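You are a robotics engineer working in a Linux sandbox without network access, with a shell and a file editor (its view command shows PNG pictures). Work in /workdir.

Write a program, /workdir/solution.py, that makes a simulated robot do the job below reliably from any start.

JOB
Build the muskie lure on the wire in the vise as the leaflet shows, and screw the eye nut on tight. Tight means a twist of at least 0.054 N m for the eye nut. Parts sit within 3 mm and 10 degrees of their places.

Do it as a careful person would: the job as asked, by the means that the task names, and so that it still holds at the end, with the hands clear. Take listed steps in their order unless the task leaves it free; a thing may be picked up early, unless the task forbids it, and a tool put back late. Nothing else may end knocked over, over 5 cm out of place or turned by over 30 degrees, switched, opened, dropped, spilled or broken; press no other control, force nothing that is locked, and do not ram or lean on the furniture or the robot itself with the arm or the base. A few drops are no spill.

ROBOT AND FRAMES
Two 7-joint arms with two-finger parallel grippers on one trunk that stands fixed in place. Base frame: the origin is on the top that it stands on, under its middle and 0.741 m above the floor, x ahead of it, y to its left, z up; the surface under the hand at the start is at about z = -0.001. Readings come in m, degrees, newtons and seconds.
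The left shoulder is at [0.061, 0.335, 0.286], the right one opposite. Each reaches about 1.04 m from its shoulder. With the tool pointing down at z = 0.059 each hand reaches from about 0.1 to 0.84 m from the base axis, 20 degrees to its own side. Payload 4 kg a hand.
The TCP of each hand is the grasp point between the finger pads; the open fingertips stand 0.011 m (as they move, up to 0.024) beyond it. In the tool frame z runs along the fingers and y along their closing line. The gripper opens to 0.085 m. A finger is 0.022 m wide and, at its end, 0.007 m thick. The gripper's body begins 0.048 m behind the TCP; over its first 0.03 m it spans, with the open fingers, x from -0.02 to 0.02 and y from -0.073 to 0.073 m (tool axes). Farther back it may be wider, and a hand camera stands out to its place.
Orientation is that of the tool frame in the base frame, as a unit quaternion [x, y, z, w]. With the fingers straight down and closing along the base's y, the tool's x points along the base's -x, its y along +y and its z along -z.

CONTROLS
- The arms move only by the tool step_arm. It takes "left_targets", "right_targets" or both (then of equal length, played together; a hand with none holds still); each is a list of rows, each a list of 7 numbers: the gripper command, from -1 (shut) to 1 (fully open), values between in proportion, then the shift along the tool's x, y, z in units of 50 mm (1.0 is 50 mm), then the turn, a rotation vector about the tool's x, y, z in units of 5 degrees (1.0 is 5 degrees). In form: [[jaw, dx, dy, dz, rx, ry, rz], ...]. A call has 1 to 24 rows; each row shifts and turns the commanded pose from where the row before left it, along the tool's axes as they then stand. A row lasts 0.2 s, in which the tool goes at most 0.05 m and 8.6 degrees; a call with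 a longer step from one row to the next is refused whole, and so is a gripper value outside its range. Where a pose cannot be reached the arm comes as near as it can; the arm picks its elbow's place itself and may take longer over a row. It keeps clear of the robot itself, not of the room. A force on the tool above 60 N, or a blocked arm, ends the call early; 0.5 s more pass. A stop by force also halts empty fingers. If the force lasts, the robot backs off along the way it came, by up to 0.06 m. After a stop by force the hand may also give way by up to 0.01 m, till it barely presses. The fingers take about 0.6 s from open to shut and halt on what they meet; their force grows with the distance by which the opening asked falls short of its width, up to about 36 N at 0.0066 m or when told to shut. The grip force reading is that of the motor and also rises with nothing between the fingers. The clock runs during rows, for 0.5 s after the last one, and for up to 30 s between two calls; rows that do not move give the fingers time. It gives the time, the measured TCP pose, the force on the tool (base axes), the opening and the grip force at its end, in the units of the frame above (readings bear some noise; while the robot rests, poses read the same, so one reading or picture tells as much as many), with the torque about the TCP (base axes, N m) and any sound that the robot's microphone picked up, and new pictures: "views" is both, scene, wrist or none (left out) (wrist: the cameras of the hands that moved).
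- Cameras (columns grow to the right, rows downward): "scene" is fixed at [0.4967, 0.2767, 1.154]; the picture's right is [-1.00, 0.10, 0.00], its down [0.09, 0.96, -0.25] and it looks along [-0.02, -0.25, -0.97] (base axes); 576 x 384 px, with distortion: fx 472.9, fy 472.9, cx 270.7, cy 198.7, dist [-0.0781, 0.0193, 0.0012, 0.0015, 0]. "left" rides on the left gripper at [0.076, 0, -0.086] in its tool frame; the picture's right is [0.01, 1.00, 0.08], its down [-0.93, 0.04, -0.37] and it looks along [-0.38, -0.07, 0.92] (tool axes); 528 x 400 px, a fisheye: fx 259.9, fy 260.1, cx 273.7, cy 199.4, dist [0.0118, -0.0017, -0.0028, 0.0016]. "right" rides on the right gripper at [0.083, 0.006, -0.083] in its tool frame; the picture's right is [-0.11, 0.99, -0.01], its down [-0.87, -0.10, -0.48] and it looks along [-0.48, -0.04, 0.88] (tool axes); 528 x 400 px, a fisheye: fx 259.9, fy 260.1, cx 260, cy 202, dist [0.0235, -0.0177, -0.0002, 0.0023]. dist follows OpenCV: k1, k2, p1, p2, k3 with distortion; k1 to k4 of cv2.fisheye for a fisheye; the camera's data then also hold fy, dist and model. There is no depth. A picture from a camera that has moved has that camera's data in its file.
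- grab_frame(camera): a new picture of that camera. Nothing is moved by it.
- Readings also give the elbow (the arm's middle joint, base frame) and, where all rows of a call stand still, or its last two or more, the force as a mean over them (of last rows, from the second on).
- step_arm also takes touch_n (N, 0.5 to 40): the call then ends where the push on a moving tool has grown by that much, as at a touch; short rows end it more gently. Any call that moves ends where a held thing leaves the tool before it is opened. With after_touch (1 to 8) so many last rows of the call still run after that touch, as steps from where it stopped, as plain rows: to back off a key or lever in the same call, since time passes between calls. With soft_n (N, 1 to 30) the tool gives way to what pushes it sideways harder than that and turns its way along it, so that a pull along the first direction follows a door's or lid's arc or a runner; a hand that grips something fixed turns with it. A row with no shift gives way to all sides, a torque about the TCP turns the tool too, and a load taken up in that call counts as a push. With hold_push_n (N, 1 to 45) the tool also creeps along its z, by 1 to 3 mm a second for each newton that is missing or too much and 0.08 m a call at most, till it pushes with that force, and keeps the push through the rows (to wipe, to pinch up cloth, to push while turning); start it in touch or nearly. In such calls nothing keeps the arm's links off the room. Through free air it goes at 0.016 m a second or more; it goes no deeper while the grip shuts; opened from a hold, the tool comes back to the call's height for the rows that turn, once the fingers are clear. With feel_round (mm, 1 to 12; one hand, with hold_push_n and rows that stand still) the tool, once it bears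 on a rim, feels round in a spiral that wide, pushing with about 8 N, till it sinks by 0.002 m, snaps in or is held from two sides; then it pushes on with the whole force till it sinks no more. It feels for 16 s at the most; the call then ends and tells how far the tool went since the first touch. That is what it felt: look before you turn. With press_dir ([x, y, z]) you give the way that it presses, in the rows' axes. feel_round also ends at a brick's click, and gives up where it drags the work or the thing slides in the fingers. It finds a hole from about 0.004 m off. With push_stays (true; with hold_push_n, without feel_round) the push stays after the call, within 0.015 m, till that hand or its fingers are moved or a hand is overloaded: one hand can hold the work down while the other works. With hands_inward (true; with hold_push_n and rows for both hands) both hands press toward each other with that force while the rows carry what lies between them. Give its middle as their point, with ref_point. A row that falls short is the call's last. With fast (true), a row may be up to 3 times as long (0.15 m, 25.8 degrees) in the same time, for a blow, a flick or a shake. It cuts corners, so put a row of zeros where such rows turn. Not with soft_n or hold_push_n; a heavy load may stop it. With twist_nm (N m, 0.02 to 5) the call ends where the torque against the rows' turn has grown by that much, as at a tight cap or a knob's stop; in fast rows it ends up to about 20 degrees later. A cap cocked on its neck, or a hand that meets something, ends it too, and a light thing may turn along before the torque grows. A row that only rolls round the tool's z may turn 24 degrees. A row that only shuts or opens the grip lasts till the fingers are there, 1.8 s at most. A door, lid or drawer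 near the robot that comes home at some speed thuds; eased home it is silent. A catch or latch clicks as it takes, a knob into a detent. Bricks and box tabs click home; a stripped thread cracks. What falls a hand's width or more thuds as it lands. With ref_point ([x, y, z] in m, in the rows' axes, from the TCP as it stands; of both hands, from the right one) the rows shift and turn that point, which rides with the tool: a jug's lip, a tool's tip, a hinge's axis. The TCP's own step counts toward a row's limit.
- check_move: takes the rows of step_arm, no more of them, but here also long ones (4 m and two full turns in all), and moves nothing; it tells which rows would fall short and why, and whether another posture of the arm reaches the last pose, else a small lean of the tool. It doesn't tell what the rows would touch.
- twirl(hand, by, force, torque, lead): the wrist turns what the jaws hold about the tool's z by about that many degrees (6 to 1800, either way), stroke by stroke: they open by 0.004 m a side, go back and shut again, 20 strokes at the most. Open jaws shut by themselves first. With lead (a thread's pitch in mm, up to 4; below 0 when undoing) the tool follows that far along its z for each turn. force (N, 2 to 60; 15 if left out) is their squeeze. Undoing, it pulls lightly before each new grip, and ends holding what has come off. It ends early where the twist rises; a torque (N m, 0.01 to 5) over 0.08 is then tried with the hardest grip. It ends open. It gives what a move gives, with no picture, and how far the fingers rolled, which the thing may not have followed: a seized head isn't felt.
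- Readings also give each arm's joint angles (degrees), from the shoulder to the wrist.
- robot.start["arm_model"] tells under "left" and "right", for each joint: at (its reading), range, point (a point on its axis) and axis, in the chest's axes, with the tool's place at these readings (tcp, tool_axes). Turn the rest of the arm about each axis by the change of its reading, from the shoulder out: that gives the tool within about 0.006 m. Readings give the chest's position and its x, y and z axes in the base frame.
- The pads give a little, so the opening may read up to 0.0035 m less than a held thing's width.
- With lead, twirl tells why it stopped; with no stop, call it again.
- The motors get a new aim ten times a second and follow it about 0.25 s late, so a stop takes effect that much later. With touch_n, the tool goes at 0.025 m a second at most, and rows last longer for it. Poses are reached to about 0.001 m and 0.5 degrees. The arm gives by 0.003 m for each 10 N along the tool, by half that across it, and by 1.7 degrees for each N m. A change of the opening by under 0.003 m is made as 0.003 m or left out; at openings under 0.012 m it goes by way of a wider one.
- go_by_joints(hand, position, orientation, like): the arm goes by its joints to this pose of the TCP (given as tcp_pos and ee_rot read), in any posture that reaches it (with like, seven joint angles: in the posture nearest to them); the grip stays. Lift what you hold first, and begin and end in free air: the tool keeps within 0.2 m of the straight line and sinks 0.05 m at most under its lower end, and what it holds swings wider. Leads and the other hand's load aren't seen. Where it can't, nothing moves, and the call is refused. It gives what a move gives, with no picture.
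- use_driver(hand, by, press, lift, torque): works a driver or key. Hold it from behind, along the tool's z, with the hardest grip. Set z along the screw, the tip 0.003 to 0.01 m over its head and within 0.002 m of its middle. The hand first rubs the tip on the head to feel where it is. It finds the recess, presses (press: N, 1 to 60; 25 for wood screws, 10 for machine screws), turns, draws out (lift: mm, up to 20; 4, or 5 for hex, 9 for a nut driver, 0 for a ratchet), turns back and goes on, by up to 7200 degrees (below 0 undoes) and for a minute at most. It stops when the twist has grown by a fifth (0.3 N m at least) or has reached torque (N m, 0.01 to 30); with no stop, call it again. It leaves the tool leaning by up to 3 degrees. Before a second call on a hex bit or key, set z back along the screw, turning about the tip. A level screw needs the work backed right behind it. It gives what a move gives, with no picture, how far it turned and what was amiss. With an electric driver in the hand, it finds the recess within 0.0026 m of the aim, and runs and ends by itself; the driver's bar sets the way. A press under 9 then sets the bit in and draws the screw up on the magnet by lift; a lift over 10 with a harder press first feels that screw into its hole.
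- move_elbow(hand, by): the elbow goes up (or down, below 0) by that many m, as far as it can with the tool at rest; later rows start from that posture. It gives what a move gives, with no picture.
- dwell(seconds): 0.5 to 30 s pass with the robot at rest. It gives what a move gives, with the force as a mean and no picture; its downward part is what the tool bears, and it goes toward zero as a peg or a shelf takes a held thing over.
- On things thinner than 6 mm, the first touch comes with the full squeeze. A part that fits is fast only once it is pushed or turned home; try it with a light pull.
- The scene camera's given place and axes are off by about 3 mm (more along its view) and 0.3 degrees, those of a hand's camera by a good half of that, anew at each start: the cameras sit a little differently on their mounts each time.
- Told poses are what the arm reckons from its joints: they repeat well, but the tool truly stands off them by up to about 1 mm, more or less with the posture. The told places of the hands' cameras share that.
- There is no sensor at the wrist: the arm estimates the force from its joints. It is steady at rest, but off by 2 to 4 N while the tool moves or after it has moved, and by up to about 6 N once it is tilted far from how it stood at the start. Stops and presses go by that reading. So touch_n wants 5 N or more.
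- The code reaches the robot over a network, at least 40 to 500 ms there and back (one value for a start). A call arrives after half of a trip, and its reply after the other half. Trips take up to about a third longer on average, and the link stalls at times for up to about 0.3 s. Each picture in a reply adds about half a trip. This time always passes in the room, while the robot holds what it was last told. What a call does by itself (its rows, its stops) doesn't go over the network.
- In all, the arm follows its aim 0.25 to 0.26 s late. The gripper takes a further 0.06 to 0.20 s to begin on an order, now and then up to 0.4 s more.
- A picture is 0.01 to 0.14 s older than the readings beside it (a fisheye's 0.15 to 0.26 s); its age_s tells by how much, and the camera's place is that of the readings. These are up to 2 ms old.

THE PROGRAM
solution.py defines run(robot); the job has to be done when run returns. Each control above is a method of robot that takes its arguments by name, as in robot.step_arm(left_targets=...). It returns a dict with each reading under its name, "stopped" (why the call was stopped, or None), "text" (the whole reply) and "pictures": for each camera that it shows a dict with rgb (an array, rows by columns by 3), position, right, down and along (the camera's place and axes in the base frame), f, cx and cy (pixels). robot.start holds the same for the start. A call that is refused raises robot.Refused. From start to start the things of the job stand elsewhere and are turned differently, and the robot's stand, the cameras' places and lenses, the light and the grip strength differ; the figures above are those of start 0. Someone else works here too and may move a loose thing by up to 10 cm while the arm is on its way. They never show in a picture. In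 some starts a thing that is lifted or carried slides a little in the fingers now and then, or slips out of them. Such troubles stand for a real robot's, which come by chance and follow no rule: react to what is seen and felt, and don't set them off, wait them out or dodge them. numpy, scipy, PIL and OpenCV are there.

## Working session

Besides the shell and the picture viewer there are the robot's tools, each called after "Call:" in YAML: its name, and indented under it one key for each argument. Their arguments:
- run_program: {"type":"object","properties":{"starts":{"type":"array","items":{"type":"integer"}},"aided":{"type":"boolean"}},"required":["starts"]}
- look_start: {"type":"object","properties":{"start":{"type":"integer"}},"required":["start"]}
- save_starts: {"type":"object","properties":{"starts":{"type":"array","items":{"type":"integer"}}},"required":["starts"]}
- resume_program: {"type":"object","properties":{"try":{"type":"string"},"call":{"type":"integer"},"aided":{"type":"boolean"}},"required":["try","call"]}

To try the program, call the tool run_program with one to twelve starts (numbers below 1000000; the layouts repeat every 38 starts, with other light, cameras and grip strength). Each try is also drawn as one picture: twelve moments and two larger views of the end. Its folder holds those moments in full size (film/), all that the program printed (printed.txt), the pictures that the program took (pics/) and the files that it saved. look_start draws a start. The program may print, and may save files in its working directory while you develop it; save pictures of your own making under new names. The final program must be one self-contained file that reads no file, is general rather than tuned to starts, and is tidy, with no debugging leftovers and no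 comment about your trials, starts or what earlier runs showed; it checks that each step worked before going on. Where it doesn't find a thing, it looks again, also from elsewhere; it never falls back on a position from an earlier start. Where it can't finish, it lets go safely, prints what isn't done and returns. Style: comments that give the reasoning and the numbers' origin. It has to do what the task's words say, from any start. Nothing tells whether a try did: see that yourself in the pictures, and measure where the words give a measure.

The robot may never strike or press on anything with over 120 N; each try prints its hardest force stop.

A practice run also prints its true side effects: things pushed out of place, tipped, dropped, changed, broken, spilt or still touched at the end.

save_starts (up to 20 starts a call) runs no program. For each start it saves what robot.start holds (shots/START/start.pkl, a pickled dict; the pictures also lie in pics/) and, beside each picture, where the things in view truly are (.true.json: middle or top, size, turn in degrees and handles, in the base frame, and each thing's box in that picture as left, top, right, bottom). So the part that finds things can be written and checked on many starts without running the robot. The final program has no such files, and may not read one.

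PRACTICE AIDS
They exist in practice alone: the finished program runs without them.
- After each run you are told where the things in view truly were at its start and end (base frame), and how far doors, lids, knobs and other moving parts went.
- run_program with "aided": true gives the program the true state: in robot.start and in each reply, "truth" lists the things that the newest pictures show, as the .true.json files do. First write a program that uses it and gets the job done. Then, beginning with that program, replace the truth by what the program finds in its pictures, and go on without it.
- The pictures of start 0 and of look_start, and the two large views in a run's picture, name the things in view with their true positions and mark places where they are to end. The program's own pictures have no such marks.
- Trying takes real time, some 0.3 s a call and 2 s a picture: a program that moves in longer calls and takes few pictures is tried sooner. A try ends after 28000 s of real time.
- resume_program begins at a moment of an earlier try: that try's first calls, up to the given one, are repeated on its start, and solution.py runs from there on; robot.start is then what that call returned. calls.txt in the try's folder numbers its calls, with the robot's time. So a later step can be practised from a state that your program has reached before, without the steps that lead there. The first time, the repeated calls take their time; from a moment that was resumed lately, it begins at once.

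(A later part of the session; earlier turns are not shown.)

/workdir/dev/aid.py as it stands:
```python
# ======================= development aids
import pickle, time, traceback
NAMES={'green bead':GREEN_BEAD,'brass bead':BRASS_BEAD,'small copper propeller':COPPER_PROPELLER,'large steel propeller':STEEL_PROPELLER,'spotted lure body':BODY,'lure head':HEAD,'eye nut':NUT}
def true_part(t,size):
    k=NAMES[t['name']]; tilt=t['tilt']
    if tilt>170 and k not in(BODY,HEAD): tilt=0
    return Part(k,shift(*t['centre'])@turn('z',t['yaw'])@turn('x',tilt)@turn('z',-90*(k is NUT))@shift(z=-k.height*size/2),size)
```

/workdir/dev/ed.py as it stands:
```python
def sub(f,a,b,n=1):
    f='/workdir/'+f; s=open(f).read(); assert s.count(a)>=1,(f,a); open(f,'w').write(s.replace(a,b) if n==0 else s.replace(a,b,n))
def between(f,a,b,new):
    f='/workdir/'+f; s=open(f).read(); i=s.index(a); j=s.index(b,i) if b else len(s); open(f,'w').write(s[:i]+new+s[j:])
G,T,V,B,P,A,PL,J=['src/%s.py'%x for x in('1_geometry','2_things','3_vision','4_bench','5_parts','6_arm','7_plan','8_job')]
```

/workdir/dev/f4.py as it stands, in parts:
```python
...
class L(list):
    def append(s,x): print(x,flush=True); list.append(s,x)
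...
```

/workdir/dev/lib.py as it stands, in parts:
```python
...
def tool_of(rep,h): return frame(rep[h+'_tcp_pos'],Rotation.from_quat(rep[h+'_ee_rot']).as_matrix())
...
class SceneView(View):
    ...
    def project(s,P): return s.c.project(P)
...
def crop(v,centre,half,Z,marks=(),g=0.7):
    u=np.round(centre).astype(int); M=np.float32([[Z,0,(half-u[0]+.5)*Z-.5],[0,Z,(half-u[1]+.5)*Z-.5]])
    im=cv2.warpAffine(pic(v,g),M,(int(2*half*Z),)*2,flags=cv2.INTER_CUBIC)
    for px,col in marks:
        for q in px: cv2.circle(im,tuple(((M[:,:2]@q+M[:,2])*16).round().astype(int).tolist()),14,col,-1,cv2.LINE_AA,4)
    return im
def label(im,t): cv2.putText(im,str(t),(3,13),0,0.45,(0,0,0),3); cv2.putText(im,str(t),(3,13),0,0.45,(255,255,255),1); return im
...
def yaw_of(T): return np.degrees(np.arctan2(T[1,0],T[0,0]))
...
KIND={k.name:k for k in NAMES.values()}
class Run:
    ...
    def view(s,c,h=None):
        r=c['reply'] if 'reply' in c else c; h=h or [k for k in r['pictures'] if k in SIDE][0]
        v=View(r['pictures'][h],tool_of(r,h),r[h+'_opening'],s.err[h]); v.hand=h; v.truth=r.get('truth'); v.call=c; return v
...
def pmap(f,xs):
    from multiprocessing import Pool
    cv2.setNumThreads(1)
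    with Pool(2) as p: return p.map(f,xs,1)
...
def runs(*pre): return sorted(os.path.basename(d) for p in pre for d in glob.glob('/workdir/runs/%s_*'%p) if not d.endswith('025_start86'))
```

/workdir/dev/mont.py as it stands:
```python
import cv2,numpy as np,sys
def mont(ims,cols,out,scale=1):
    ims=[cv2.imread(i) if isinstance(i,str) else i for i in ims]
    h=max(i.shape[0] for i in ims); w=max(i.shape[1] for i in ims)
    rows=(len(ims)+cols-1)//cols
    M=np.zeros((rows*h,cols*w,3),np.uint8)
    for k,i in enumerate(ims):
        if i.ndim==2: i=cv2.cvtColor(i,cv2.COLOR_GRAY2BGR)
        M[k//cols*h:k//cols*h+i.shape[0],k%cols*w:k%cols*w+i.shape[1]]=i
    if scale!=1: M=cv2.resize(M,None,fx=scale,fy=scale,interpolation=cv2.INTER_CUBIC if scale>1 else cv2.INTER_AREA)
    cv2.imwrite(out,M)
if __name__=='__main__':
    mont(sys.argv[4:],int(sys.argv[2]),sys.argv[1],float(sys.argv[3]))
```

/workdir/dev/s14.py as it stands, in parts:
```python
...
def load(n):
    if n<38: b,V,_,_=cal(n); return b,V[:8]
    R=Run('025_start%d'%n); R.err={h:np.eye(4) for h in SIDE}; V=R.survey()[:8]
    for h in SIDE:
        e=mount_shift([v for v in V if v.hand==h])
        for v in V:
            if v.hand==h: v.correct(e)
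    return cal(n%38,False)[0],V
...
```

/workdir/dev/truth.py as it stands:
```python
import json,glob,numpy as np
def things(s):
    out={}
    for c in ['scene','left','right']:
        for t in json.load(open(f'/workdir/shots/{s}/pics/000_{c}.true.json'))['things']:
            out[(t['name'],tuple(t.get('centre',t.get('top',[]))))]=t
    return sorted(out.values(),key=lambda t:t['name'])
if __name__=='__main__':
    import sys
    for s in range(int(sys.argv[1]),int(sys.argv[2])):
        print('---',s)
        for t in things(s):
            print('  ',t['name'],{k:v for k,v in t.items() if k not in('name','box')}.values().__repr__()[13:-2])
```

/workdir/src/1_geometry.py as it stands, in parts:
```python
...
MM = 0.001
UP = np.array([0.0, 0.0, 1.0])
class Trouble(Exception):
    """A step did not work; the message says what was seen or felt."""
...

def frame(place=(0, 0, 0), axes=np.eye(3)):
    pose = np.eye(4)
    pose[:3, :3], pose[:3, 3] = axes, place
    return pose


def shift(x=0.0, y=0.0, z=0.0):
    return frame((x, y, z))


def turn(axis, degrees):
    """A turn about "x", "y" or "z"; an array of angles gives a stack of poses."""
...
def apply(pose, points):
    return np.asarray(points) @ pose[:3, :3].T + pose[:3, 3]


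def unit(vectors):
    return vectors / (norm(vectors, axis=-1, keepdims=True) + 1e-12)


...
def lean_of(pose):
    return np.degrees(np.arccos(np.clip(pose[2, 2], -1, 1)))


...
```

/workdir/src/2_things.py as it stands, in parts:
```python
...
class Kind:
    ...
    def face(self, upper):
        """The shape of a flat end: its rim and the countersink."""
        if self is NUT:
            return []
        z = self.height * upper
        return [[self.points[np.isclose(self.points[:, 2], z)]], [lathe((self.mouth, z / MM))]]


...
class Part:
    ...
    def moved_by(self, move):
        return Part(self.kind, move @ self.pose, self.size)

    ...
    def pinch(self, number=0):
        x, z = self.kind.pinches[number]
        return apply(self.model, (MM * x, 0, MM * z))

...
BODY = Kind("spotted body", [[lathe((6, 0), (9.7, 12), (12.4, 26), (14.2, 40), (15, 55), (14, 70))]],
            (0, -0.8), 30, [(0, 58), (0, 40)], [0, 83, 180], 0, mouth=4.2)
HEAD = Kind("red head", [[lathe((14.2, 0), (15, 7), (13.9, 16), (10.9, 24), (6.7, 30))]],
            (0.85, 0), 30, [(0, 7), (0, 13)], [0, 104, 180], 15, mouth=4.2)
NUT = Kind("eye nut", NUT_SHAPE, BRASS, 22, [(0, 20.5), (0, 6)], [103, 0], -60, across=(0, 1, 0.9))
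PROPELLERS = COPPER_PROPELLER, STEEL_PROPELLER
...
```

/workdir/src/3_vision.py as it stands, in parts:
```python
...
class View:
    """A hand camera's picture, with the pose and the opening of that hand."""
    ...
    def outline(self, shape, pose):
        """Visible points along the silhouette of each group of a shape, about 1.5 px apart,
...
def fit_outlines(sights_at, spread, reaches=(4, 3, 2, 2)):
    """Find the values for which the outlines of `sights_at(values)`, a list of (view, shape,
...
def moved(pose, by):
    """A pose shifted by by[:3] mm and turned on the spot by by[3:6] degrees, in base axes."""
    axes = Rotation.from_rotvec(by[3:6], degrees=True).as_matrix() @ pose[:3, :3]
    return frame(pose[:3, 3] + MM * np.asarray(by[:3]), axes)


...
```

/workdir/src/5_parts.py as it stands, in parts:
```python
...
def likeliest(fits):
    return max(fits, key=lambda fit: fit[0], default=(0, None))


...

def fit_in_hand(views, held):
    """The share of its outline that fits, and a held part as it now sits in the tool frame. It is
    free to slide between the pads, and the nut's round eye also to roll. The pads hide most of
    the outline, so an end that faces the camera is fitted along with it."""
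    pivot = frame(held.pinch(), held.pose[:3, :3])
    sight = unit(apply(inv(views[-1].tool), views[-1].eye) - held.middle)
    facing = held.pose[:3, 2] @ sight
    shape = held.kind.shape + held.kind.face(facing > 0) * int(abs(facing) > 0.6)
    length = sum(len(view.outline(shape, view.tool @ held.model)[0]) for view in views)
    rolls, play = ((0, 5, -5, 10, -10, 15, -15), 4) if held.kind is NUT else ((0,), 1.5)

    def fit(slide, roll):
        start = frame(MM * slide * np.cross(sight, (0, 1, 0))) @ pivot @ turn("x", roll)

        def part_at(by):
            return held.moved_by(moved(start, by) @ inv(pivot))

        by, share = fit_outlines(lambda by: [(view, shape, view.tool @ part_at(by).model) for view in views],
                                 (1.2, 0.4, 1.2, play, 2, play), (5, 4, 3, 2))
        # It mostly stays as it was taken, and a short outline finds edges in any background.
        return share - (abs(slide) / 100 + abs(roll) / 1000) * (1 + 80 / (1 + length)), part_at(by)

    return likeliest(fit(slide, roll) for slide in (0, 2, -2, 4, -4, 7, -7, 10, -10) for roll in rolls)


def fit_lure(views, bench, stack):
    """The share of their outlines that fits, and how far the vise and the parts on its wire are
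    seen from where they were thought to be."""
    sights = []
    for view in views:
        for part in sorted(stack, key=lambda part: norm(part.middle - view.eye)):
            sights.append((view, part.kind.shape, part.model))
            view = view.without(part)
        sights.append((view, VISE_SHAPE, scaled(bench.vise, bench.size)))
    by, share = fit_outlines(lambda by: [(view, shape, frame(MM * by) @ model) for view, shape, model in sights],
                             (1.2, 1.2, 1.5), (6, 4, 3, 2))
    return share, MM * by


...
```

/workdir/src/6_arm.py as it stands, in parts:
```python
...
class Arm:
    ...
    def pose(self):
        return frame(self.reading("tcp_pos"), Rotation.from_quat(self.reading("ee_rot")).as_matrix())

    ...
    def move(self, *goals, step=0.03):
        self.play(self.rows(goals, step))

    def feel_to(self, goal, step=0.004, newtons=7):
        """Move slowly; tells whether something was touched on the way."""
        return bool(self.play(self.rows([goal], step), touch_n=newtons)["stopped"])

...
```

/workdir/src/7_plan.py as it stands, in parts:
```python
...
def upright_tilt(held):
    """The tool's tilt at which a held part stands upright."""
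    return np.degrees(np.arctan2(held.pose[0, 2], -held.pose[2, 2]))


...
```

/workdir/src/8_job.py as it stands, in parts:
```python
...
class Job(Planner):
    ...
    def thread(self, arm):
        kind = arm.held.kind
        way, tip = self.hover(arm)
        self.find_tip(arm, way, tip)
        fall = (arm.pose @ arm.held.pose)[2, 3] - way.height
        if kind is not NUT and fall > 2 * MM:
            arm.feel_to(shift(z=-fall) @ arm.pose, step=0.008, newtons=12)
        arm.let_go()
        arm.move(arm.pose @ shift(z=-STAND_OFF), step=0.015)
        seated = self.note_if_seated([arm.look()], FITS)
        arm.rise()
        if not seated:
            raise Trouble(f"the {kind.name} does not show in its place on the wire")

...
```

View /workdir/view/a.png

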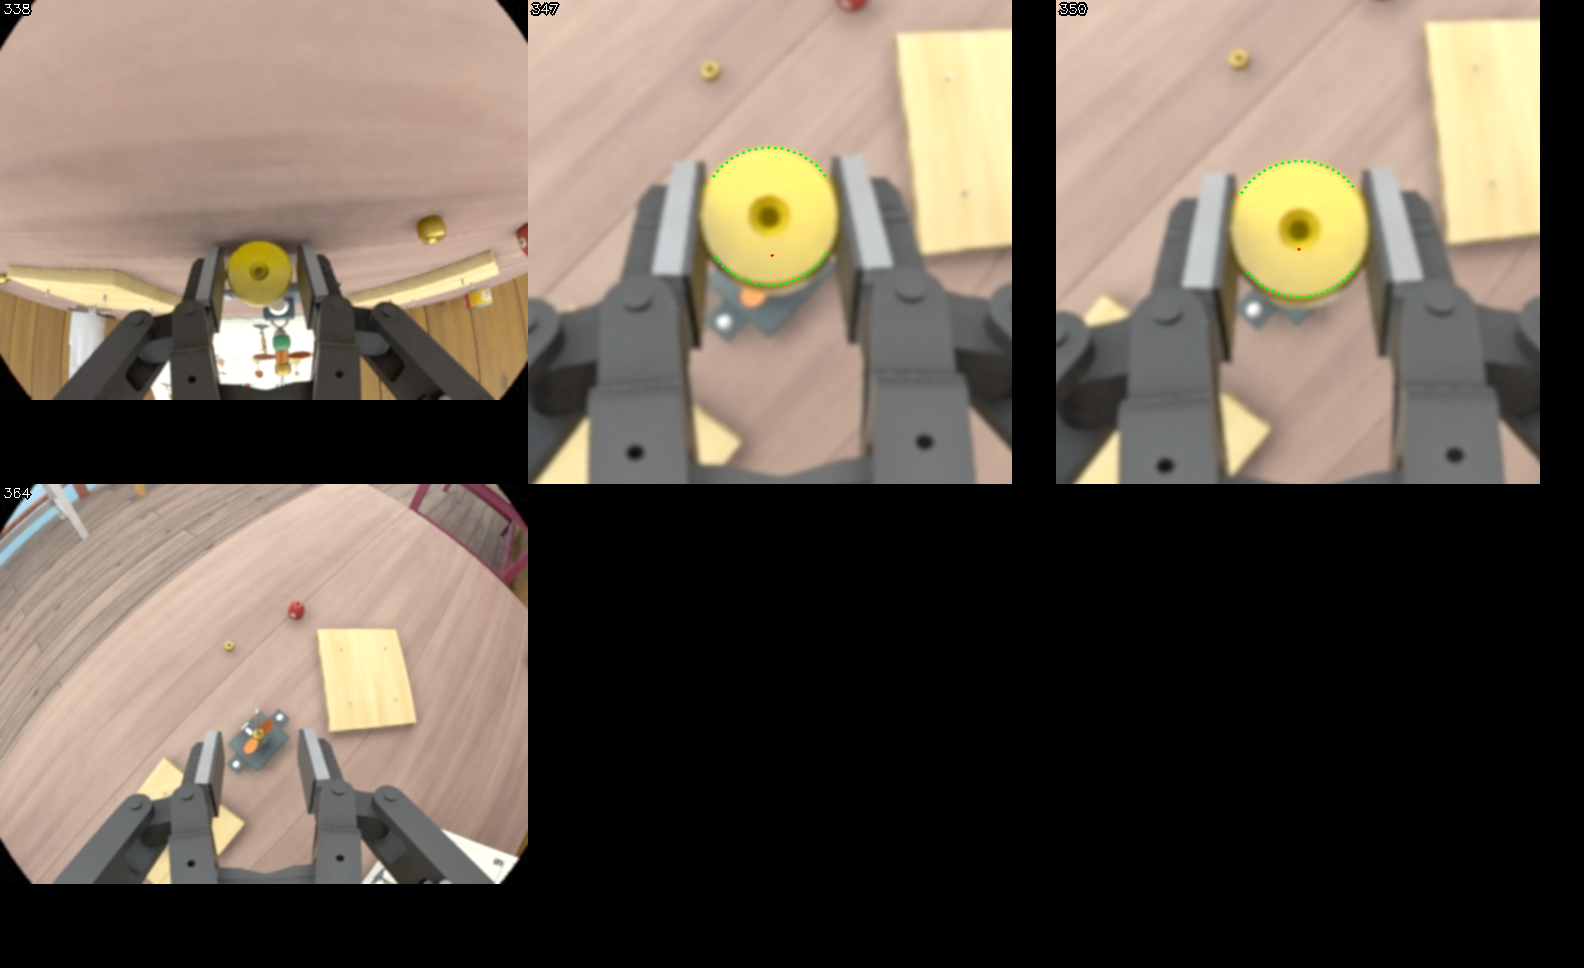

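```bash
cd /workdir/dev && grep -l "thread {" ../runs/03*/printed.txt ../runs/02[5-9]*/printed.txt | xargs grep -h "thread {" | cut -c1-90 | awk '{$1="";print}' | sort | uniq -c; cat > w2.py <<'EOF'
exec(open("/workdir/dev/lib.py").read())
def f(n):
    R=Run(n); out=[]
    for c in R.calls[:-1]:
        r=c['reply']
        if r.get('pictures') and c['held'] and c['who'].split('/')[-1] in('hover','find_tip'):
            h=list(c['held'])[0]; k=KIND[c['held'][h][0]]; nx=R.calls[c['n']]; T=tool_of(r,h)
            if k is NUT or h not in nx['held']: continue
            b=Part(k,T@c['held'][h][1],R.bench.size)
            t=min((t for t in r['truth'] if NAMES.get(t['name']) is k),key=lambda t:norm(t['centre']-b.middle),default=None)
            if t and norm(t['centre']-b.middle)<.03: out.append(dict(run=n,n=c['n'],who=c['who'].split('/')[-1],kind=k.name,held=c['held'][h][1],size=R.bench.size,t=t,pic=r['pictures'][h],T=T,o=r[h+'_opening'],err=R.err[h]))
    return out
D=sum(pmap(f,runs('031','032','033','037','038')),[]); pickle.dump(D,open('hover.pkl','wb')); print(len(D))
EOF
python3 w2.py; cat > w3.py <<'EOF'
exec(open("/workdir/dev/lib.py").read())
D=pickle.load(open('hover.pkl','rb'))
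def f(d):
    v=View(d['pic'],d['T'],d['o'],d['err']); held=Part(KIND[d['kind']],d['held'],d['size']); share,a=fit_in_hand([v],held); T=d['T']
    rad=unit(np.cross(T[:3,1],UP)); e=lambda p:(apply(T,p.middle)-d['t']['centre'])@rad*1e3
    return d['kind'],d['run'][:3]+d['run'][9:],d['n'],d['who'],upright_tilt(held),d['t']['tilt'],e(held),e(a),upright_tilt(a)-upright_tilt(held),share
if __name__=='__main__':
    X=pmap(f,[d for d in D if d['kind'] in('spotted body',)])
    for x in sorted(X,key=lambda x:x[4]): print('%s %d %s T%.0f true%d e %.1f>%.1f sw %.1f s%.2f'%(x[1],x[2],x[3][0],*x[4:]),end=' | ')
EOF
python3 w3.py
```

```text
      3  thread {'heard': 'thud'}
      1  thread {'stopped': "stopped in row 3 (right hand): the force on the tool changed by
      1  thread {'stopped': "stopped in row 6 (left hand): the force on the tool changed by a
397
031128 246 f T-44 true1 e -2.4>-2.2 sw 0.4 s0.73 | 032146 287 h T-44 true0 e -0.6>-0.2 sw 0.1 s0.84 | 031134 239 h T-44 true0 e -2.0>-2.1 sw -0.2 s0.78 | 033126 255 f T-44 true0 e 0.6>1.3 sw 0.4 s0.82 | 031128 256 f T-44 true0 e -2.0>-1.9 sw 0.2 s0.75 | 031131 322 h T-44 true1 e -0.2>0.0 sw 0.2 s0.75 | 033115 245 h T-44 true1 e -0.0>-0.7 sw -0.5 s0.79 | 0382006 311 h T-44 true0 e 3.2>1.7 sw -2.1 s0.81 | 032149 272 h T-44 true0 e -1.0>-1.0 sw -0.2 s0.83 | 033126 243 h T-44 true0 e 0.4>0.6 sw -0.1 s0.81 | 0382002 282 h T-44 true0 e -1.1>-0.7 sw 0.1 s0.70 | 032151 179 h T-44 true1 e -1.1>-0.1 sw 1.0 s0.77 | 031135 271 h T-44 true0 e -1.2>-1.8 sw -0.4 s0.78 | 031129 238 h T-44 true1 e -0.5>-1.0 sw -0.4 s0.82 | 0382015 293 h T-44 true1 e 0.8>0.9 sw -0.7 s0.75 | 032145 248 h T-44 true1 e -1.2>-1.4 sw 0.3 s0.72 | 032148 933 h T-44 true0 e -0.2>0.5 sw 0.4 s0.75 | 031128 237 h T-44 true0 e -1.7>-2.3 sw -0.5 s0.71 | 031100 228 h T-44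 true1 e -0.7>-0.7 sw -0.2 s0.83 | 032140 335 h T-44 true1 e -0.9>-1.3 sw -0.1 s0.78 | 032145 259 f T-44 true1 e -1.7>-1.8 sw 0.2 s0.70 | 031132 281 h T-44 true0 e -0.3>-0.9 sw -0.3 s0.70 | 033192 247 h T-44 true0 e -0.6>-0.8 sw -0.4 s0.79 | 032151 190 f T-43 true1 e 0.3>0.6 sw 0.2 s0.80 | 031133 330 f T-2 true2 e -0.6>-0.7 sw -0.2 s0.83 | 031137 280 f T-1 true2 e 0.4>0.5 sw 0.1 s0.83 | 033122 239 h T-0 true0 e -0.3>0.1 sw -1.8 s0.73 | 031136 313 h T-0 true0 e -0.2>-0.7 sw -0.9 s0.67 | 033119 227 h T-0 true0 e -0.8>-0.0 sw -1.5 s0.77 | 0382017 195 h T-0 true0 e -0.5>-0.1 sw -1.1 s0.83 | 031133 320 h T-0 true0 e -1.9>-0.9 sw -2.2 s0.80 | 033114 235 h T-0 true1 e -0.3>-0.2 sw -1.3 s0.79 | 0382004 186 h T0 true0 e 0.1>0.3 sw -0.8 s0.71 | 031137 267 h T0 true0 e 0.1>1.3 sw -1.1 s0.82 | 031130 183 h T0 true0 e 0.3>0.7 sw -1.1 s0.87 | 032180 198 h T0 true0 e -0.3>-1.0 sw -1.0 s0.72 | 0382001 223 h T0 true0 e -1.0>-0.2 sw -1.3 s0.72 | 033159 300 h T0 true1 e -0.3>-0.3 sw -1.4 s0.81 | 032143 220 h T0 true1 e -0.4>0.5 sw -1.4 s0.80 | 031139 263 h T0 true0 e -0.8>-0.6 sw -1.2 s0.86 | 033118 273 h T0 true0 e 0.1>-0.0 sw -1.4 s0.78 | 0382014 230 h T1 true0 e 0.0>0.7 sw -0.8 s0.85 | 032141 184 h T25 true1 e 0.6>0.1 sw -0.5 s0.72 | 032150 254 h T35 true0 e -0.2>-0.6 sw -1.4 s0.81 | 0382012 222 h T35 true0 e -0.8>-0.5 sw 0.1 s0.67 | 032144 313 f T41 true3 e -2.3>-2.6 sw -0.1 s0.75 | 0382007 274 f T41 true3 e -2.7>-2.7 sw -0.1 s0.82 | 0382007 264 f T41 true3 e -2.3>-2.4 sw -0.1 s0.79 | 033163 322 f T41 true3 e -1.1>-1.1 sw -0.1 s0.78 | 0382007 254 f T41 true2 e -3.0>-2.9 sw -0.4 s0.81 | 0382007 243 f T41 true2 e -1.9>-2.1 sw -0.1 s0.82 | 032144 301 f T41 true2 e -2.4>-2.5 sw -0.7 s0.76 | 0382007 230 f T42 true3 e -2.0>-2.1 sw -0.1 s0.79 | 0382007 220 f T42 true3 e -2.2>-2.2 sw -0.1 s0.79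 | 033163 310 f T42 true2 e -1.5>-1.7 sw -0.8 s0.76 | 033127 243 f T42 true1 e -1.3>-1.4 sw -0.4 s0.83 | 032144 291 h T44 true0 e -1.8>-2.7 sw -2.3 s0.72 | 0382009 225 h T44 true1 e -0.9>-0.4 sw -0.4 s0.68 | 033120 314 h T44 true0 e -0.4>-1.4 sw -1.1 s0.79 | 033127 230 h T44 true1 e -0.4>-1.5 sw -1.5 s0.85 | 033163 300 h T44 true1 e -0.0>-1.4 sw -2.2 s0.74 | 0382007 210 h T44 true0 e -1.6>-2.7 sw -2.4 s0.79 | 0382011 350 h T45 true5 e -4.1>-4.7 sw -1.1 s0.86 | 0382011 410 h T48 true3 e -0.2>0.1 sw 0.3 s0.76 | 0382011 427 f T48 true2 e 0.8>0.9 sw -0.3 s0.78 | 0382011 347 h T48 true3 e -0.7>-3.9 sw -3.2 s0.80 | 0382011 419 f T48 true2 e 0.5>0.7 sw -0.1 s0.77 | 0382008 254 h T53 true0 e 0.5>0.3 sw 0.9 s0.79 | 03386 224 h T53 true1 e 1.1>0.9 sw 1.6 s0.83 | 032109 210 h T53 true1 e -0.1>0.2 sw 1.5 s0.79 | 
```

```bash
cd /workdir/dev && grep -B2 -A1 "thread {" ../runs/03*/printed.txt ../runs/02[5-9]*/printed.txt | cut -c9-140 | sed 's/printed.txt//' ; sed -n '/^def moved/,/^def sweep/p' ../src/3_vision.py; cat > w4.py <<'EOF'
exec(open("/workdir/dev/lib.py").read())
R=Run('038_start2011')
for c in R.calls:
    if c['reply'].get('pictures') and c['who'].split('/')[-1] in('pick','approach') and c['wanted'][0]=='spotted body':
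        print(c['n'],[(t['centre'],t['tilt'],t['yaw'],t['foot_top_z']) for t in c['reply']['truth'] if 'body' in t['name']],'%.1f'%lean_of(R.calls[c['n']]['wanted'][1]))
EOF
python3 w4.py
```

```text
032_start140/-   sunk -0.2
032_start140/-   sunk 0.7
032_start140/:  1174 thread {'heard': 'thud'}
032_start140/-At 1178 s: the eye nut does not show in its place on the wire.

038_start2011/-At 562 s: the left arm was stopped: stopped in row 4 (left hand): the held thing left the tool; the comman
038_start2011/-649 spott l -35  c5
038_start2011/:  693 thread {'stopped': "stopped in row 6 (left hand): the force on the tool changed by as much as was as
038_start2011/:  694 thread {'heard': 'thud'}
038_start2011/-At 697 s: the spotted body does not show in its place on the wire.

025_start83/-   askew 5.8
025_start83/-351 brass r 35  c5
025_start83/:  387 thread {'stopped': "stopped in row 3 (right hand): the force on the tool changed by as much as was ask
025_start83/:  388 thread {'heard': 'thud'}
025_start83/-405 spott r 44  c3
def moved(pose, by):
    """A pose shifted by by[:3] mm and turned on the spot by by[3:6] degrees, in base axes."""
    axes = Rotation.from_rotvec(by[3:6], degrees=True).as_matrix() @ pose[:3, :3]
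    return frame(pose[:3, 3] + MM * np.asarray(by[:3]), axes)


def fit_pose(views, shape, pose, size, spread, reaches=(4, 3, 2, 2)):
    """Fit one thing; `spread` holds the six values of `moved` and per cent of size."""
    def sights_at(by):
        return [(view, shape, scaled(moved(pose, by), size * (1 + by[6] / 100))) for view in views]

    by, share = fit_outlines(sights_at, spread, reaches)
    return moved(pose, by), size * (1 + by[6] / 100), share


def sweep(views, mix, marks, middle, half_span, cell, yaws):
285 [([0.644, 0.014, 0.027], 0, -179.0, [-0.008, 0.061])] 0.0
287 [([0.644, 0.014, 0.027], 0, -179.0, [-0.008, 0.061])] 0.0
294 [([0.644, 0.014, 0.027], 0, -179.0, [-0.008, 0.061])] 0.0
325 [([0.653, 0.059, 0.006], 86, 167.0, [-0.013, 0.024])] 83.0
327 [([0.653, 0.059, 0.006], 86, 167.0, [-0.013, 0.024])] 83.0
338 [([0.653, 0.059, 0.006], 86, 167.0, [-0.013, 0.024])] 83.0
388 [([0.438, 0.02, 0.02], 86, -30.0, [0.001, 0.038])] 83.0
390 [([0.438, 0.02, 0.02], 86, -30.0, [0.001, 0.038])] 83.0
400 [([0.438, 0.02, 0.019], 86, -30.0, [0.001, 0.038])] 83.0
```

```bash
cd /workdir/dev && cat > w5.py <<'EOF'
exec(open("/workdir/dev/lib.py").read())
def f(n):
    try: R=Run(n)
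    except Exception: return set()
    return {(t['name'][-9:],t['tilt'],n) for c in R.calls if c['reply'].get('pictures') and not c.get('held') for t in c['reply'].get('truth',[]) if t['name'] in NAMES and t['tilt']>50 and t['centre'][2]<.04}
print(sorted(Counter(x[:2] for s in pmap(f,runs('02[15-9]','03[0-578]')) for x in s).items()))
EOF
python3 w5.py; sed -n '/^def fit_outlines/,/^def moved/p' ../src/3_vision.py
```

```text
[(('eye nut', 78), 1), (('eye nut', 88), 1), (('eye nut', 103), 75), (('lure body', 86), 1), (('lure head', 95), 1), (('lure head', 100), 2), (('lure head', 107), 3), (('lure head', 108), 7), (('propeller', 81), 5), (('propeller', 99), 4), (('propeller', 180), 5), (('rass bead', 180), 5)]
def fit_outlines(sights_at, spread, reaches=(4, 3, 2, 2)):
    """Find the values for which the outlines of `sights_at(values)`, a list of (view, shape,
    pose), lie on edges. `spread` tells how far each value may be from 0, `reaches` how many
    pixels each round searches. Also gives the share of the outlines that found an edge."""
    change, share, unknowns = np.zeros(len(spread)), 0.0, np.eye(len(spread))
    for reach in reaches:
        nudged = [sights_at((change + unknown / 100) * spread) for unknown in unknowns]
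        rows = []
        for i, (view, shape, pose) in enumerate(sights_at(change * spread)):
            points, pixels, normals = view.outline(shape, pose)
            if len(points):
                own = apply(inv(pose), points)
                moves = view.project(np.array([apply(sights[i][2], own) for sights in nudged])) - pixels
                rows.append(np.column_stack([*(100 * (moves * normals).sum(axis=-1)),
                                             *view.nearest_edges(pixels, normals, reach)]))
        if not rows:
            return change * spread, 0.0
        rows = np.vstack(rows)
        slopes, offsets, distinct = rows[:, :-2], rows[:, -2], rows[:, -1]
        step = np.zeros(len(spread))
        for tolerance in (reach, reach / 2, reach / 3, reach / 3):   # edges of other things drop out
            weights = distinct / (1 + ((offsets - slopes @ step) / tolerance) ** 2) ** 2
            weights /= 4   # neighbouring points share their errors, so four count as one
            step = np.linalg.solve(slopes.T * weights @ slopes + unknowns,
                                   slopes.T @ (weights * offsets) - change)
        change += step
        share = np.mean(distinct * np.exp(-(offsets - slopes @ step) ** 2 / 2))
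    return change * spread, share


def moved(pose, by):
```

```bash
cd /workdir/dev && cat > w6.py <<'EOF'
exec(open("/workdir/dev/lib.py").read())
import inspect
D=[d for d in pickle.load(open('hover.pkl','rb')) if d['who']=='hover']
src=open('../src/5_parts.py').read(); src=src[src.index('def fit_in_hand'):src.index('def fit_lure')]
exec(src.replace('fit_in_hand','fit0').replace('play, 2, play','play, 0, play'))
def f(d):
    v=View(d['pic'],d['T'],d['o'],d['err']); held=Part(KIND[d['kind']],d['held'],d['size']); T=d['T']
    rad=unit(np.cross(T[:3,1],UP)); e=lambda p:(apply(T,p.pose[:3,3])-d['t']['centre'])@rad*1e3
    (s,a),(s0,b)=fit_in_hand([v],held),fit0([v],held)
    return d['kind'],d['run'],d['n'],upright_tilt(held),min(d['t']['tilt'],180-d['t']['tilt']),e(held),e(a),e(b),s,s0
X=pmap(f,D)
for k in KIND:
    A=np.array([x[3:] for x in X if x[0]==k and x[4]<=1])
    if len(A): print(k,len(A),'rms',np.sqrt((A[:,2:5]**2).mean(0)).round(2),'max',abs(A[:,2:5]).max(0).round(1),'share',A[:,5:].min(0).round(2),'true tilts',sorted(x[4] for x in X if x[0]==k and x[4]>1))
print([(x[0][:5],x[1],x[2],*np.round(x[3:8],1).tolist()) for x in X if abs(x[7])>2.7 or abs(x[5])>3.5])
EOF
python3 w6.py
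```

```text
green bead 55 rms [0.93 0.79 0.83] max [2.6 2.3 2.4] share [0.56 0.55] true tilts [3]
brass bead 93 rms [0.79 0.67 0.66] max [3.  2.3 2.4] share [0.48 0.48] true tilts [2, 3, 3]
copper propeller 55 rms [0.69 0.63 0.6 ] max [2.  1.5 1.5] share [0.54 0.53] true tilts [2]
steel propeller 48 rms [0.78 0.79 0.82] max [2.2 2.5 2.5] share [0.33 0.32] true tilts [2]
spotted body 47 rms [0.95 1.5  0.96] max [3.2 4.1 2.2] share [0.67 0.62] true tilts [3, 3, 5]
red head 39 rms [0.72 0.76 0.71] max [1.7 2.2 1.9] share [0.67 0.65] true tilts [3, 3, 3, 4, 4, 4, 4, 5, 5]
[('spott', '038_start2011', 350, 44.9, 5.0, -4.3, -5.6, -4.3)]
```

```bash
cd /workdir/dev && cat > e.py <<'EOF'
from ed import *
sub(T,"[0, 83, 180]","[0, 86, 180]")
sub(T,"[0, 104, 180]","[0, 107, 180]")
sub(P,"rolls, play = ((0, 5, -5, 10, -10, 15, -15), 4) if held.kind is NUT else ((0,), 1.5)","rolls, turns = ((0, 5, -5, 10, -10, 15, -15), (4, 2, 4)) if held.kind is NUT else ((0,), (1.5, 0, 1.5))")
sub(P,"(1.2, 0.4, 1.2, play, 2, play)","(1.2, 0.4, 1.2, *turns)")
EOF
python3 e.py; sed -n 1,140p ../src/3_vision.py; cat ../runs/036_start10028/printed.txt
```

```text
# ---------------------------------------------------------------- pictures and outlines

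def sample(image, pixels):
    """Interpolated values at pixel positions of any shape; zero outside the image."""
    flat = pixels.reshape(-1, pixels.shape[-2], 2).astype(np.float32)
    return cv2.remap(image, flat, None, cv2.INTER_LINEAR).reshape(pixels.shape[:-1] + image.shape[2:])


class View:
    """A hand camera's picture, with the pose and the opening of that hand."""

    def __init__(self, picture, tool, opening, mount_error):
        self.rgb = cv2.GaussianBlur(picture["rgb"].astype(np.float32), (0, 0), 0.7)
        self.tool, self.opening = tool, opening
        self.told = frame(picture["position"], np.transpose([picture[k] for k in ("right", "down", "along")]))
        self.correct(mount_error)
        self.focal = np.array([picture["f"], picture["fy"]])
        self.centre = np.array([picture["cx"], picture["cy"]]) - 0.5   # told from the first pixel's corner
        self.distortion = np.append(picture["dist"][::-1], 1)

    def correct(self, mount_error):
        """Put the camera where it truly sits; `mount_error` is a small move in the tool frame."""
        camera = self.tool @ mount_error @ inv(self.tool) @ self.told
        self.eye, self.axes = camera[:3, 3], camera[:3, :3].T

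    def local(self, points):
        return (points - self.eye) @ self.axes.T

    def project(self, points):
        """Pixels by OpenCV's fisheye model; what lies far off the axis ends outside the picture."""
        local = self.local(points)
        off_axis = np.minimum(np.arctan2(norm(local[..., :2], axis=-1), local[..., 2]), 1.4)
        radius = off_axis * np.polyval(self.distortion, off_axis ** 2)
        return unit(local[..., :2]) * radius[..., None] * self.focal + self.centre

    def cover(self, clouds):
        """Mask of the pixels behind convex clouds of points."""
        mask = np.zeros(self.rgb.shape[:2], np.uint8)
        for cloud in clouds:
            cv2.fillConvexPoly(mask, cv2.convexHull(self.project(cloud).round().astype(np.int32)), 1)
        return mask

    @cached_property
    def clear(self):
        """1 where the room shows: inside the lens's circle and not behind the fingers."""
        rows, columns = np.indices(self.rgb.shape[:2])
        in_lens = np.hypot(columns - self.centre[0], rows - self.centre[1]) < self.focal[0]
        fingers = self.cover(corners(piece) for piece in self.tool @ finger_boxes(self.opening))
        shown = (in_lens & (fingers == 0)).astype(np.float32)
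        return cv2.erode(shown, np.ones((5, 5)), borderType=cv2.BORDER_CONSTANT, borderValue=0)

    @cached_property
    def tints(self):
        """log(red / green), log(blue / green) and log(green). Differences of these between
        neighbouring places depend neither on the exposure nor on the colour cast."""
        return np.log(self.rgb + 6) @ np.float32([(1, 0, 0), (-1, -1, 1), (0, 1, 0)])

    def without(self, part):
        """This view with a part masked out."""
        masked = copy.copy(self)
        behind = self.cover(apply(part.model, piece) for piece in part.kind.shape[0])
        masked.clear = self.clear * (1 - cv2.dilate(behind, np.ones((5, 5))))
        return masked

    def sees(self, points):
        return sample(self.clear, self.project(points)) > 0.99

    def outline(self, shape, pose):
        """Visible points along the silhouette of each group of a shape, about 1.5 px apart,
        with their pixels and outward normals in the picture."""
        found = [np.empty((0, 6))]
        for group in shape:
            pieces = [apply(pose, piece) for piece in group]
            if min(self.local(piece)[:, 2].min() for piece in pieces) < 0.02:
                continue
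            rims = [piece[cv2.convexHull(self.flat(piece), returnPoints=False)[:, 0]] for piece in pieces]
            for rim in rims:
                sides = np.roll(rim, -1, axis=0) - rim
                ends = np.cumsum(norm(self.flat(rim + sides) - self.flat(rim), axis=1))
                count = int(np.clip(ends[-1] / 1.5, 6, 150))
                at = np.interp((np.arange(count) + 0.5) / count * ends[-1],
                               np.append(0, ends), np.arange(len(rim) + 1))
                side = at.astype(int)
                points = rim[side] + (at - side)[:, None] * sides[side]
                shown = self.sees(points)
                for other in rims:
                    if other is not rim:
                        shown &= ~self.within(points, other)
                found.append(np.hstack([points, unit(sides[side])])[shown])
        points, ahead = np.hsplit(np.vstack(found), 2)
        pixels = self.project(points)
        tangents = unit(self.project(points + 0.1 * MM * ahead) - pixels)
        return points, pixels, tangents[:, ::-1] * (1, -1)

    def flat(self, points):
        """Pixels of a pinhole camera, in which convex things stay convex."""
        local = self.local(points)
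        return (local[:, :2] / local[:, 2:] * self.focal).astype(np.float32)

    def within(self, points, rim):
        rim = self.flat(rim)
        sides, offsets = np.roll(rim, -1, axis=0) - rim, self.flat(points)[:, None] - rim
        return (sides[:, 0] * offsets[..., 1] > sides[:, 1] * offsets[..., 0]).all(axis=1)

    def nearest_edges(self, pixels, normals, reach):
        """For each outline point: how many pixels outward the likeliest edge lies, and
        how distinct it is (0 to 1)."""
        steps = np.arange(-reach - 1.5, reach + 1.6, 0.5)
        line = pixels[:, None] + steps[:, None] * normals[:, None]
        beside = normals[:, None, ::-1] * (1, -1)
        colours = sum(sample(self.rgb, line + k * beside) for k in (-1, 0, 1)) / 3
        colours /= colours.mean(axis=1, keepdims=True) + DARK
        change = norm(colours[:, 4:] - colours[:, :-4], axis=-1)
        before, here, after = change[:, :-2], change[:, 1:-1], change[:, 2:]
        offsets = steps[3:-3] + 0.25 * (after - before) / np.maximum(2 * here - before - after, 1e-6)
        distinct = (here >= np.maximum(before, after)) * here ** 2 / (here ** 2 + FAINT ** 2)
        best = np.argmax(distinct * np.exp(-(steps[3:-3] / reach) ** 2), axis=1)
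        return offsets[np.arange(len(best)), best], distinct[np.arange(len(best)), best]


DARK = 15       # grey levels added before ratios are taken, so that grain in the dark stays small
FAINT = 0.15    # relative change of colour over 2 px that wood grain and soft shadows stay under
FITS = 0.35     # share of an outline that has to find edges; one that lies right has twice that


def fit_outlines(sights_at, spread, reaches=(4, 3, 2, 2)):
    """Find the values for which the outlines of `sights_at(values)`, a list of (view, shape,
    pose), lie on edges. `spread` tells how far each value may be from 0, `reaches` how many
    pixels each round searches. Also gives the share of the outlines that found an edge."""
    change, share, unknowns = np.zeros(len(spread)), 0.0, np.eye(len(spread))
    for reach in reaches:
        nudged = [sights_at((change + unknown / 100) * spread) for unknown in unknowns]
        rows = []
        for i, (view, shape, pose) in enumerate(sights_at(change * spread)):
            points, pixels, normals = view.outline(shape, pose)
            if len(points):
                own = apply(inv(pose), points)
                moves = view.project(np.array([apply(sights[i][2], own) for sights in nudged])) - pixels
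At 758 s: the steel propeller does not sit squarely in the jaws.
The lure is built and its eye nut is tight.
```

```bash
cd /workdir/dev && cat > w7.py <<'EOF'
exec(open("/workdir/dev/lib.py").read())
D=[d for d in pickle.load(open('hover.pkl','rb')) if d['kind']=='steel propeller']
def f(d):
    v=View(d['pic'],d['T'],d['o'],d['err']); held=Part(KIND[d['kind']],d['held'],d['size']); T=d['T']
    s,a=fit_in_hand([v],held); a=a.moved_by(T)
    return s,label(crop(v,v.project(a.middle),105,1.8,[(v.outline(a.kind.shape,a.model)[1][::4],(0,255,0))],g=1),'%s %.2f T%.0f'%(d['run'],s,upright_tilt(held)))
X=sorted(pmap(f,D),key=lambda x:x[0]); print(np.round([x[0] for x in X],2))
mont([x[1] for x in X[:4]],4,'/workdir/view/a.png')
EOF
python3 w7.py
```

```text
[0.32 0.41 0.41 0.44 0.46 0.48 0.5  0.51 0.52 0.52 0.52 0.52 0.52 0.53 0.54 0.54 0.54 0.56 0.58 0.59 0.6  0.6  0.61 0.61 0.61 0.62 0.62 0.62 0.63 0.63 0.64
 0.64 0.65 0.65 0.66 0.66 0.66 0.68 0.7  0.71 0.71 0.72 0.72 0.73 0.75 0.77 0.78 0.79 0.79 0.79]
```

View /workdir/view/a.png

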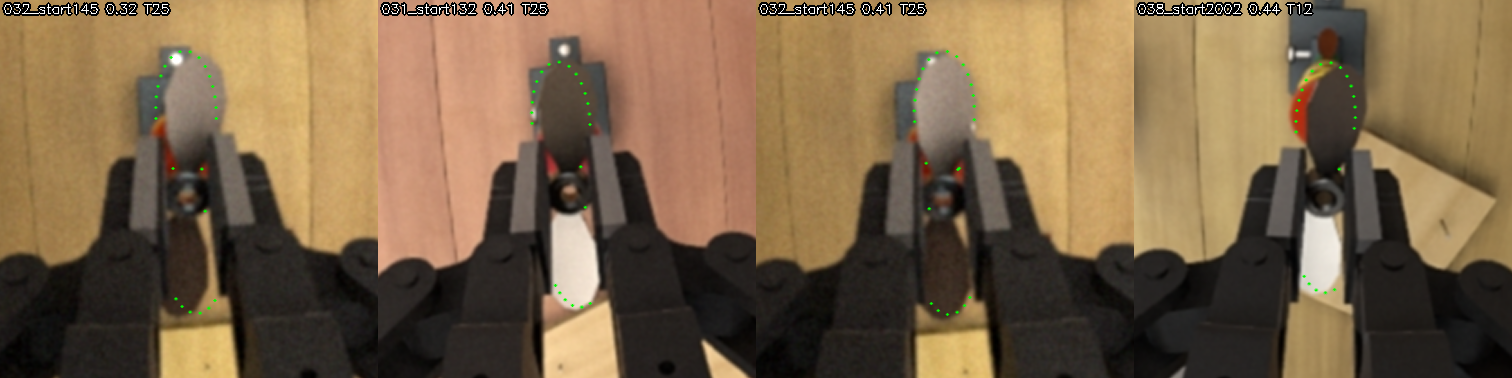

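```bash
cd /workdir/dev && cat > w8.py <<'EOF'
exec(open("/workdir/dev/lib.py").read())
D=[d for d in pickle.load(open('hover.pkl','rb')) if 'propeller' in d['kind'] and d['who']=='hover']
src=open('../src/5_parts.py').read(); src=src[src.index('def fit_in_hand'):src.index('def fit_lure')]
exec(src.replace('fit_in_hand','fit1').replace('((0,), (1.5, 0, 1.5))','((0,5,-5,10,-10), (1.5, 0, 1.5))').replace('turn("x", roll)','turn("z", roll)'))
exec(src.replace('fit_in_hand','fit2').replace('((0,), (1.5, 0, 1.5))','((0,4,-4,8,-8), (2.5, 0, 2.5))').replace('turn("x", roll)','turn("z", roll)'))
def f(d):
    v=View(d['pic'],d['T'],d['o'],d['err']); held=Part(KIND[d['kind']],d['held'],d['size']); T=d['T']
    y=lambda p:(yaw_of(T@p.pose)-d['t']['yaw']+90)%180-90; e=lambda p:norm((apply(T,p.middle)-d['t']['centre'])[:2])*1e3
    return [(s,y(p),e(p)) for s,p in ((0,held),fit_in_hand([v],held),fit1([v],held),fit2([v],held))]
X=np.array(pmap(f,D))
for k in 'copper','steel':
    A=X[[k in d['kind'] for d in D]]; print(k,'min share',np.sort(A[:,:,0],0)[:2].round(2).tolist(),'yaw rms',np.sqrt((A[:,:,1]**2).mean(0)).round(1),'max',abs(A[:,:,1]).max(0).round(1),'pos rms',np.sqrt((A[:,:,2]**2).mean(0)).round(2),A[:,:,2].max(0).round(1))
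EOF
python3 w8.py
```

```text
copper min share [[0.0, 0.53, 0.54, 0.59], [0.0, 0.54, 0.6, 0.61]] yaw rms [2.1 1.9 1.3 0.9] max [9.1 9.  5.2 3.7] pos rms [0.98 0.93 0.94 0.93] [2.4 2.4 2.4 2.4]
steel min share [[0.0, 0.32, 0.43, 0.46], [0.0, 0.41, 0.46, 0.47]] yaw rms [2.7 2.  0.7 0.6] max [8.2 8.1 2.  1.7] pos rms [0.91 0.94 0.88 0.88] [2.3 2.5 1.5 1.5]
```

```bash
cd /workdir/dev && cat > e.py <<'EOF'
from ed import *
between(P,'def fit_in_hand','def fit_lure','''def fit_in_hand(views, held):
    """The share of its outline that fits, and a held part as it now sits in the tool frame. It is
    free to slide between the pads, and a propeller's hub or the nut's eye also to roll. The pads hide
    most of the outline, so an end that faces the camera is fitted along with it."""
    pivot = frame(held.pinch(), held.pose[:3, :3])
    sight = unit(apply(inv(views[-1].tool), views[-1].eye) - held.middle)
    facing = held.pose[:3, 2] @ sight
    shape = held.kind.shape + held.kind.face(facing > 0) * int(abs(facing) > 0.6)
    length = sum(len(view.outline(shape, view.tool @ held.model)[0]) for view in views)
    axis, rolls, turns = "z", (0,), (0, 0, 0)
    if held.kind in PROPELLERS:
        rolls, turns = (0, 4, -4, 8, -8), (2.5, 0, 2.5)
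    elif held.kind is NUT:
        axis, rolls, turns = "x", (0, 5, -5, 10, -10, 15, -15), (4, 2, 4)

    def fit(slide, roll):
        start = frame(MM * slide * np.cross(sight, (0, 1, 0))) @ pivot @ turn(axis, roll)

        def part_at(by):
            return held.moved_by(moved(start, by) @ inv(pivot))

        by, share = fit_outlines(lambda by: [(view, shape, view.tool @ part_at(by).model) for view in views],
                                 (1.2, 0.4, 1.2, *turns), (5, 4, 3, 2))
        # It mostly stays as it was taken, and a short outline finds edges in any background.
        return share - (abs(slide) / 100 + abs(roll) / 1000) * (1 + 80 / (1 + length)), part_at(by)

    return likeliest(fit(slide, roll) for slide in (0, 2, -2, 4, -4, 7, -7, 10, -10) for roll in rolls)


''')
sub(J,'''        fall = (arm.pose @ arm.held.pose)[2, 3] - way.height
        if kind is not NUT and fall > 2 * MM:
            arm.feel_to(shift(z=-fall) @ arm.pose, step=0.008, newtons=12)
''','''        begun, fall = arm.pose, (arm.pose @ arm.held.pose)[2, 3] - way.height
        if kind is not NUT and fall > 2 * MM:
            caught = arm.feel_to(shift(z=-fall) @ begun, step=0.008, newtons=12)
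            if caught and begun[2, 3] - arm.pose[2, 3] < kind.height:   # it may be beside the wire, not on it
                arm.move(shift(z=0.03) @ begun, step=0.01)
                raise Trouble(f"the {kind.name} does not slide down the wire")
''')
EOF
python3 e.py; cat > w9.py <<'EOF'
exec(open("/workdir/dev/lib.py").read())
D=[d for d in pickle.load(open('hover.pkl','rb')) if 'propeller' not in d['kind'] and d['who']=='hover' and d['t']['tilt']%179<=1]
src=open('../src/5_parts.py').read(); src=src[src.index('def fit_in_hand'):src.index('def fit_lure')]
exec(src.replace('fit_in_hand','fit1').replace('(0, 0, 0)','(1.5, 0, 1.5)'))
def f(d):
    v=View(d['pic'],d['T'],d['o'],d['err']); held=Part(KIND[d['kind']],d['held'],d['size']); T=d['T']
    e=lambda p:norm((apply(T,p.pose[:3,3])-d['t']['centre'])[:2])*1e3
    return [(s,e(p)) for s,p in ((0,held),fit_in_hand([v],held),fit1([v],held))]
X=np.array(pmap(f,D))
for k in 'green','brass','body','head':
    A=X[[k in d['kind'] for d in D]]; print(k,'min share',A[:,:,0].min(0).round(2),'pos rms',np.sqrt((A[:,:,1]**2).mean(0)).round(2),A[:,:,1].max(0).round(1))
EOF
python3 w9.py; python3 w1.py 038_start2015 300 345
```

```text
green min share [0.   0.56 0.55] pos rms [1.04 0.94 0.95] [2.6 2.4 2.4]
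brass min share [0.   0.47 0.48] pos rms [0.89 0.8  0.79] [3.1 2.5 2.4]
body min share [0.   0.61 0.62] pos rms [1.11 1.13 1.14] [3.3 2.3 2.3]
head min share [0.   0.65 0.65] pos rms [0.86 0.84 0.84] [1.7 1.9 1.9]
168 307.1 tilt 44 true ([0.254, 0.161, 0.208], 1) before [0.2556 0.162  0.2077] 0.3 after [0.2555 0.1616 0.208 ] 0.4 tip [0.2555 0.1619 0.2026]
179 317.0 tilt 44 true ([0.255, 0.162, 0.207], 1) before [0.2562 0.1618 0.2069] 0.2 after [0.2565 0.1621 0.2071] 0.2 tip [0.2556 0.1618 0.2026]
188 325.5 tilt 45 true ([0.254, 0.163, 0.209], 1) before [0.2554 0.1637 0.2089] 0.1 after [0.2554 0.1637 0.209 ] 0.2 tip [0.2556 0.1614 0.2026]
198 333.8 tilt 45 true ([0.255, 0.16, 0.208], 1) before [0.2565 0.1602 0.2087] 0.2 after [0.2567 0.1602 0.2086] 0.1 tip [0.2556 0.1615 0.2026]
208 342.5 tilt 45 true ([0.252, 0.161, 0.209], 1) before [0.2531 0.1611 0.2091] 0.1 after [0.253  0.1614 0.2094] 0.2 tip [0.2556 0.1618 0.2026]
```

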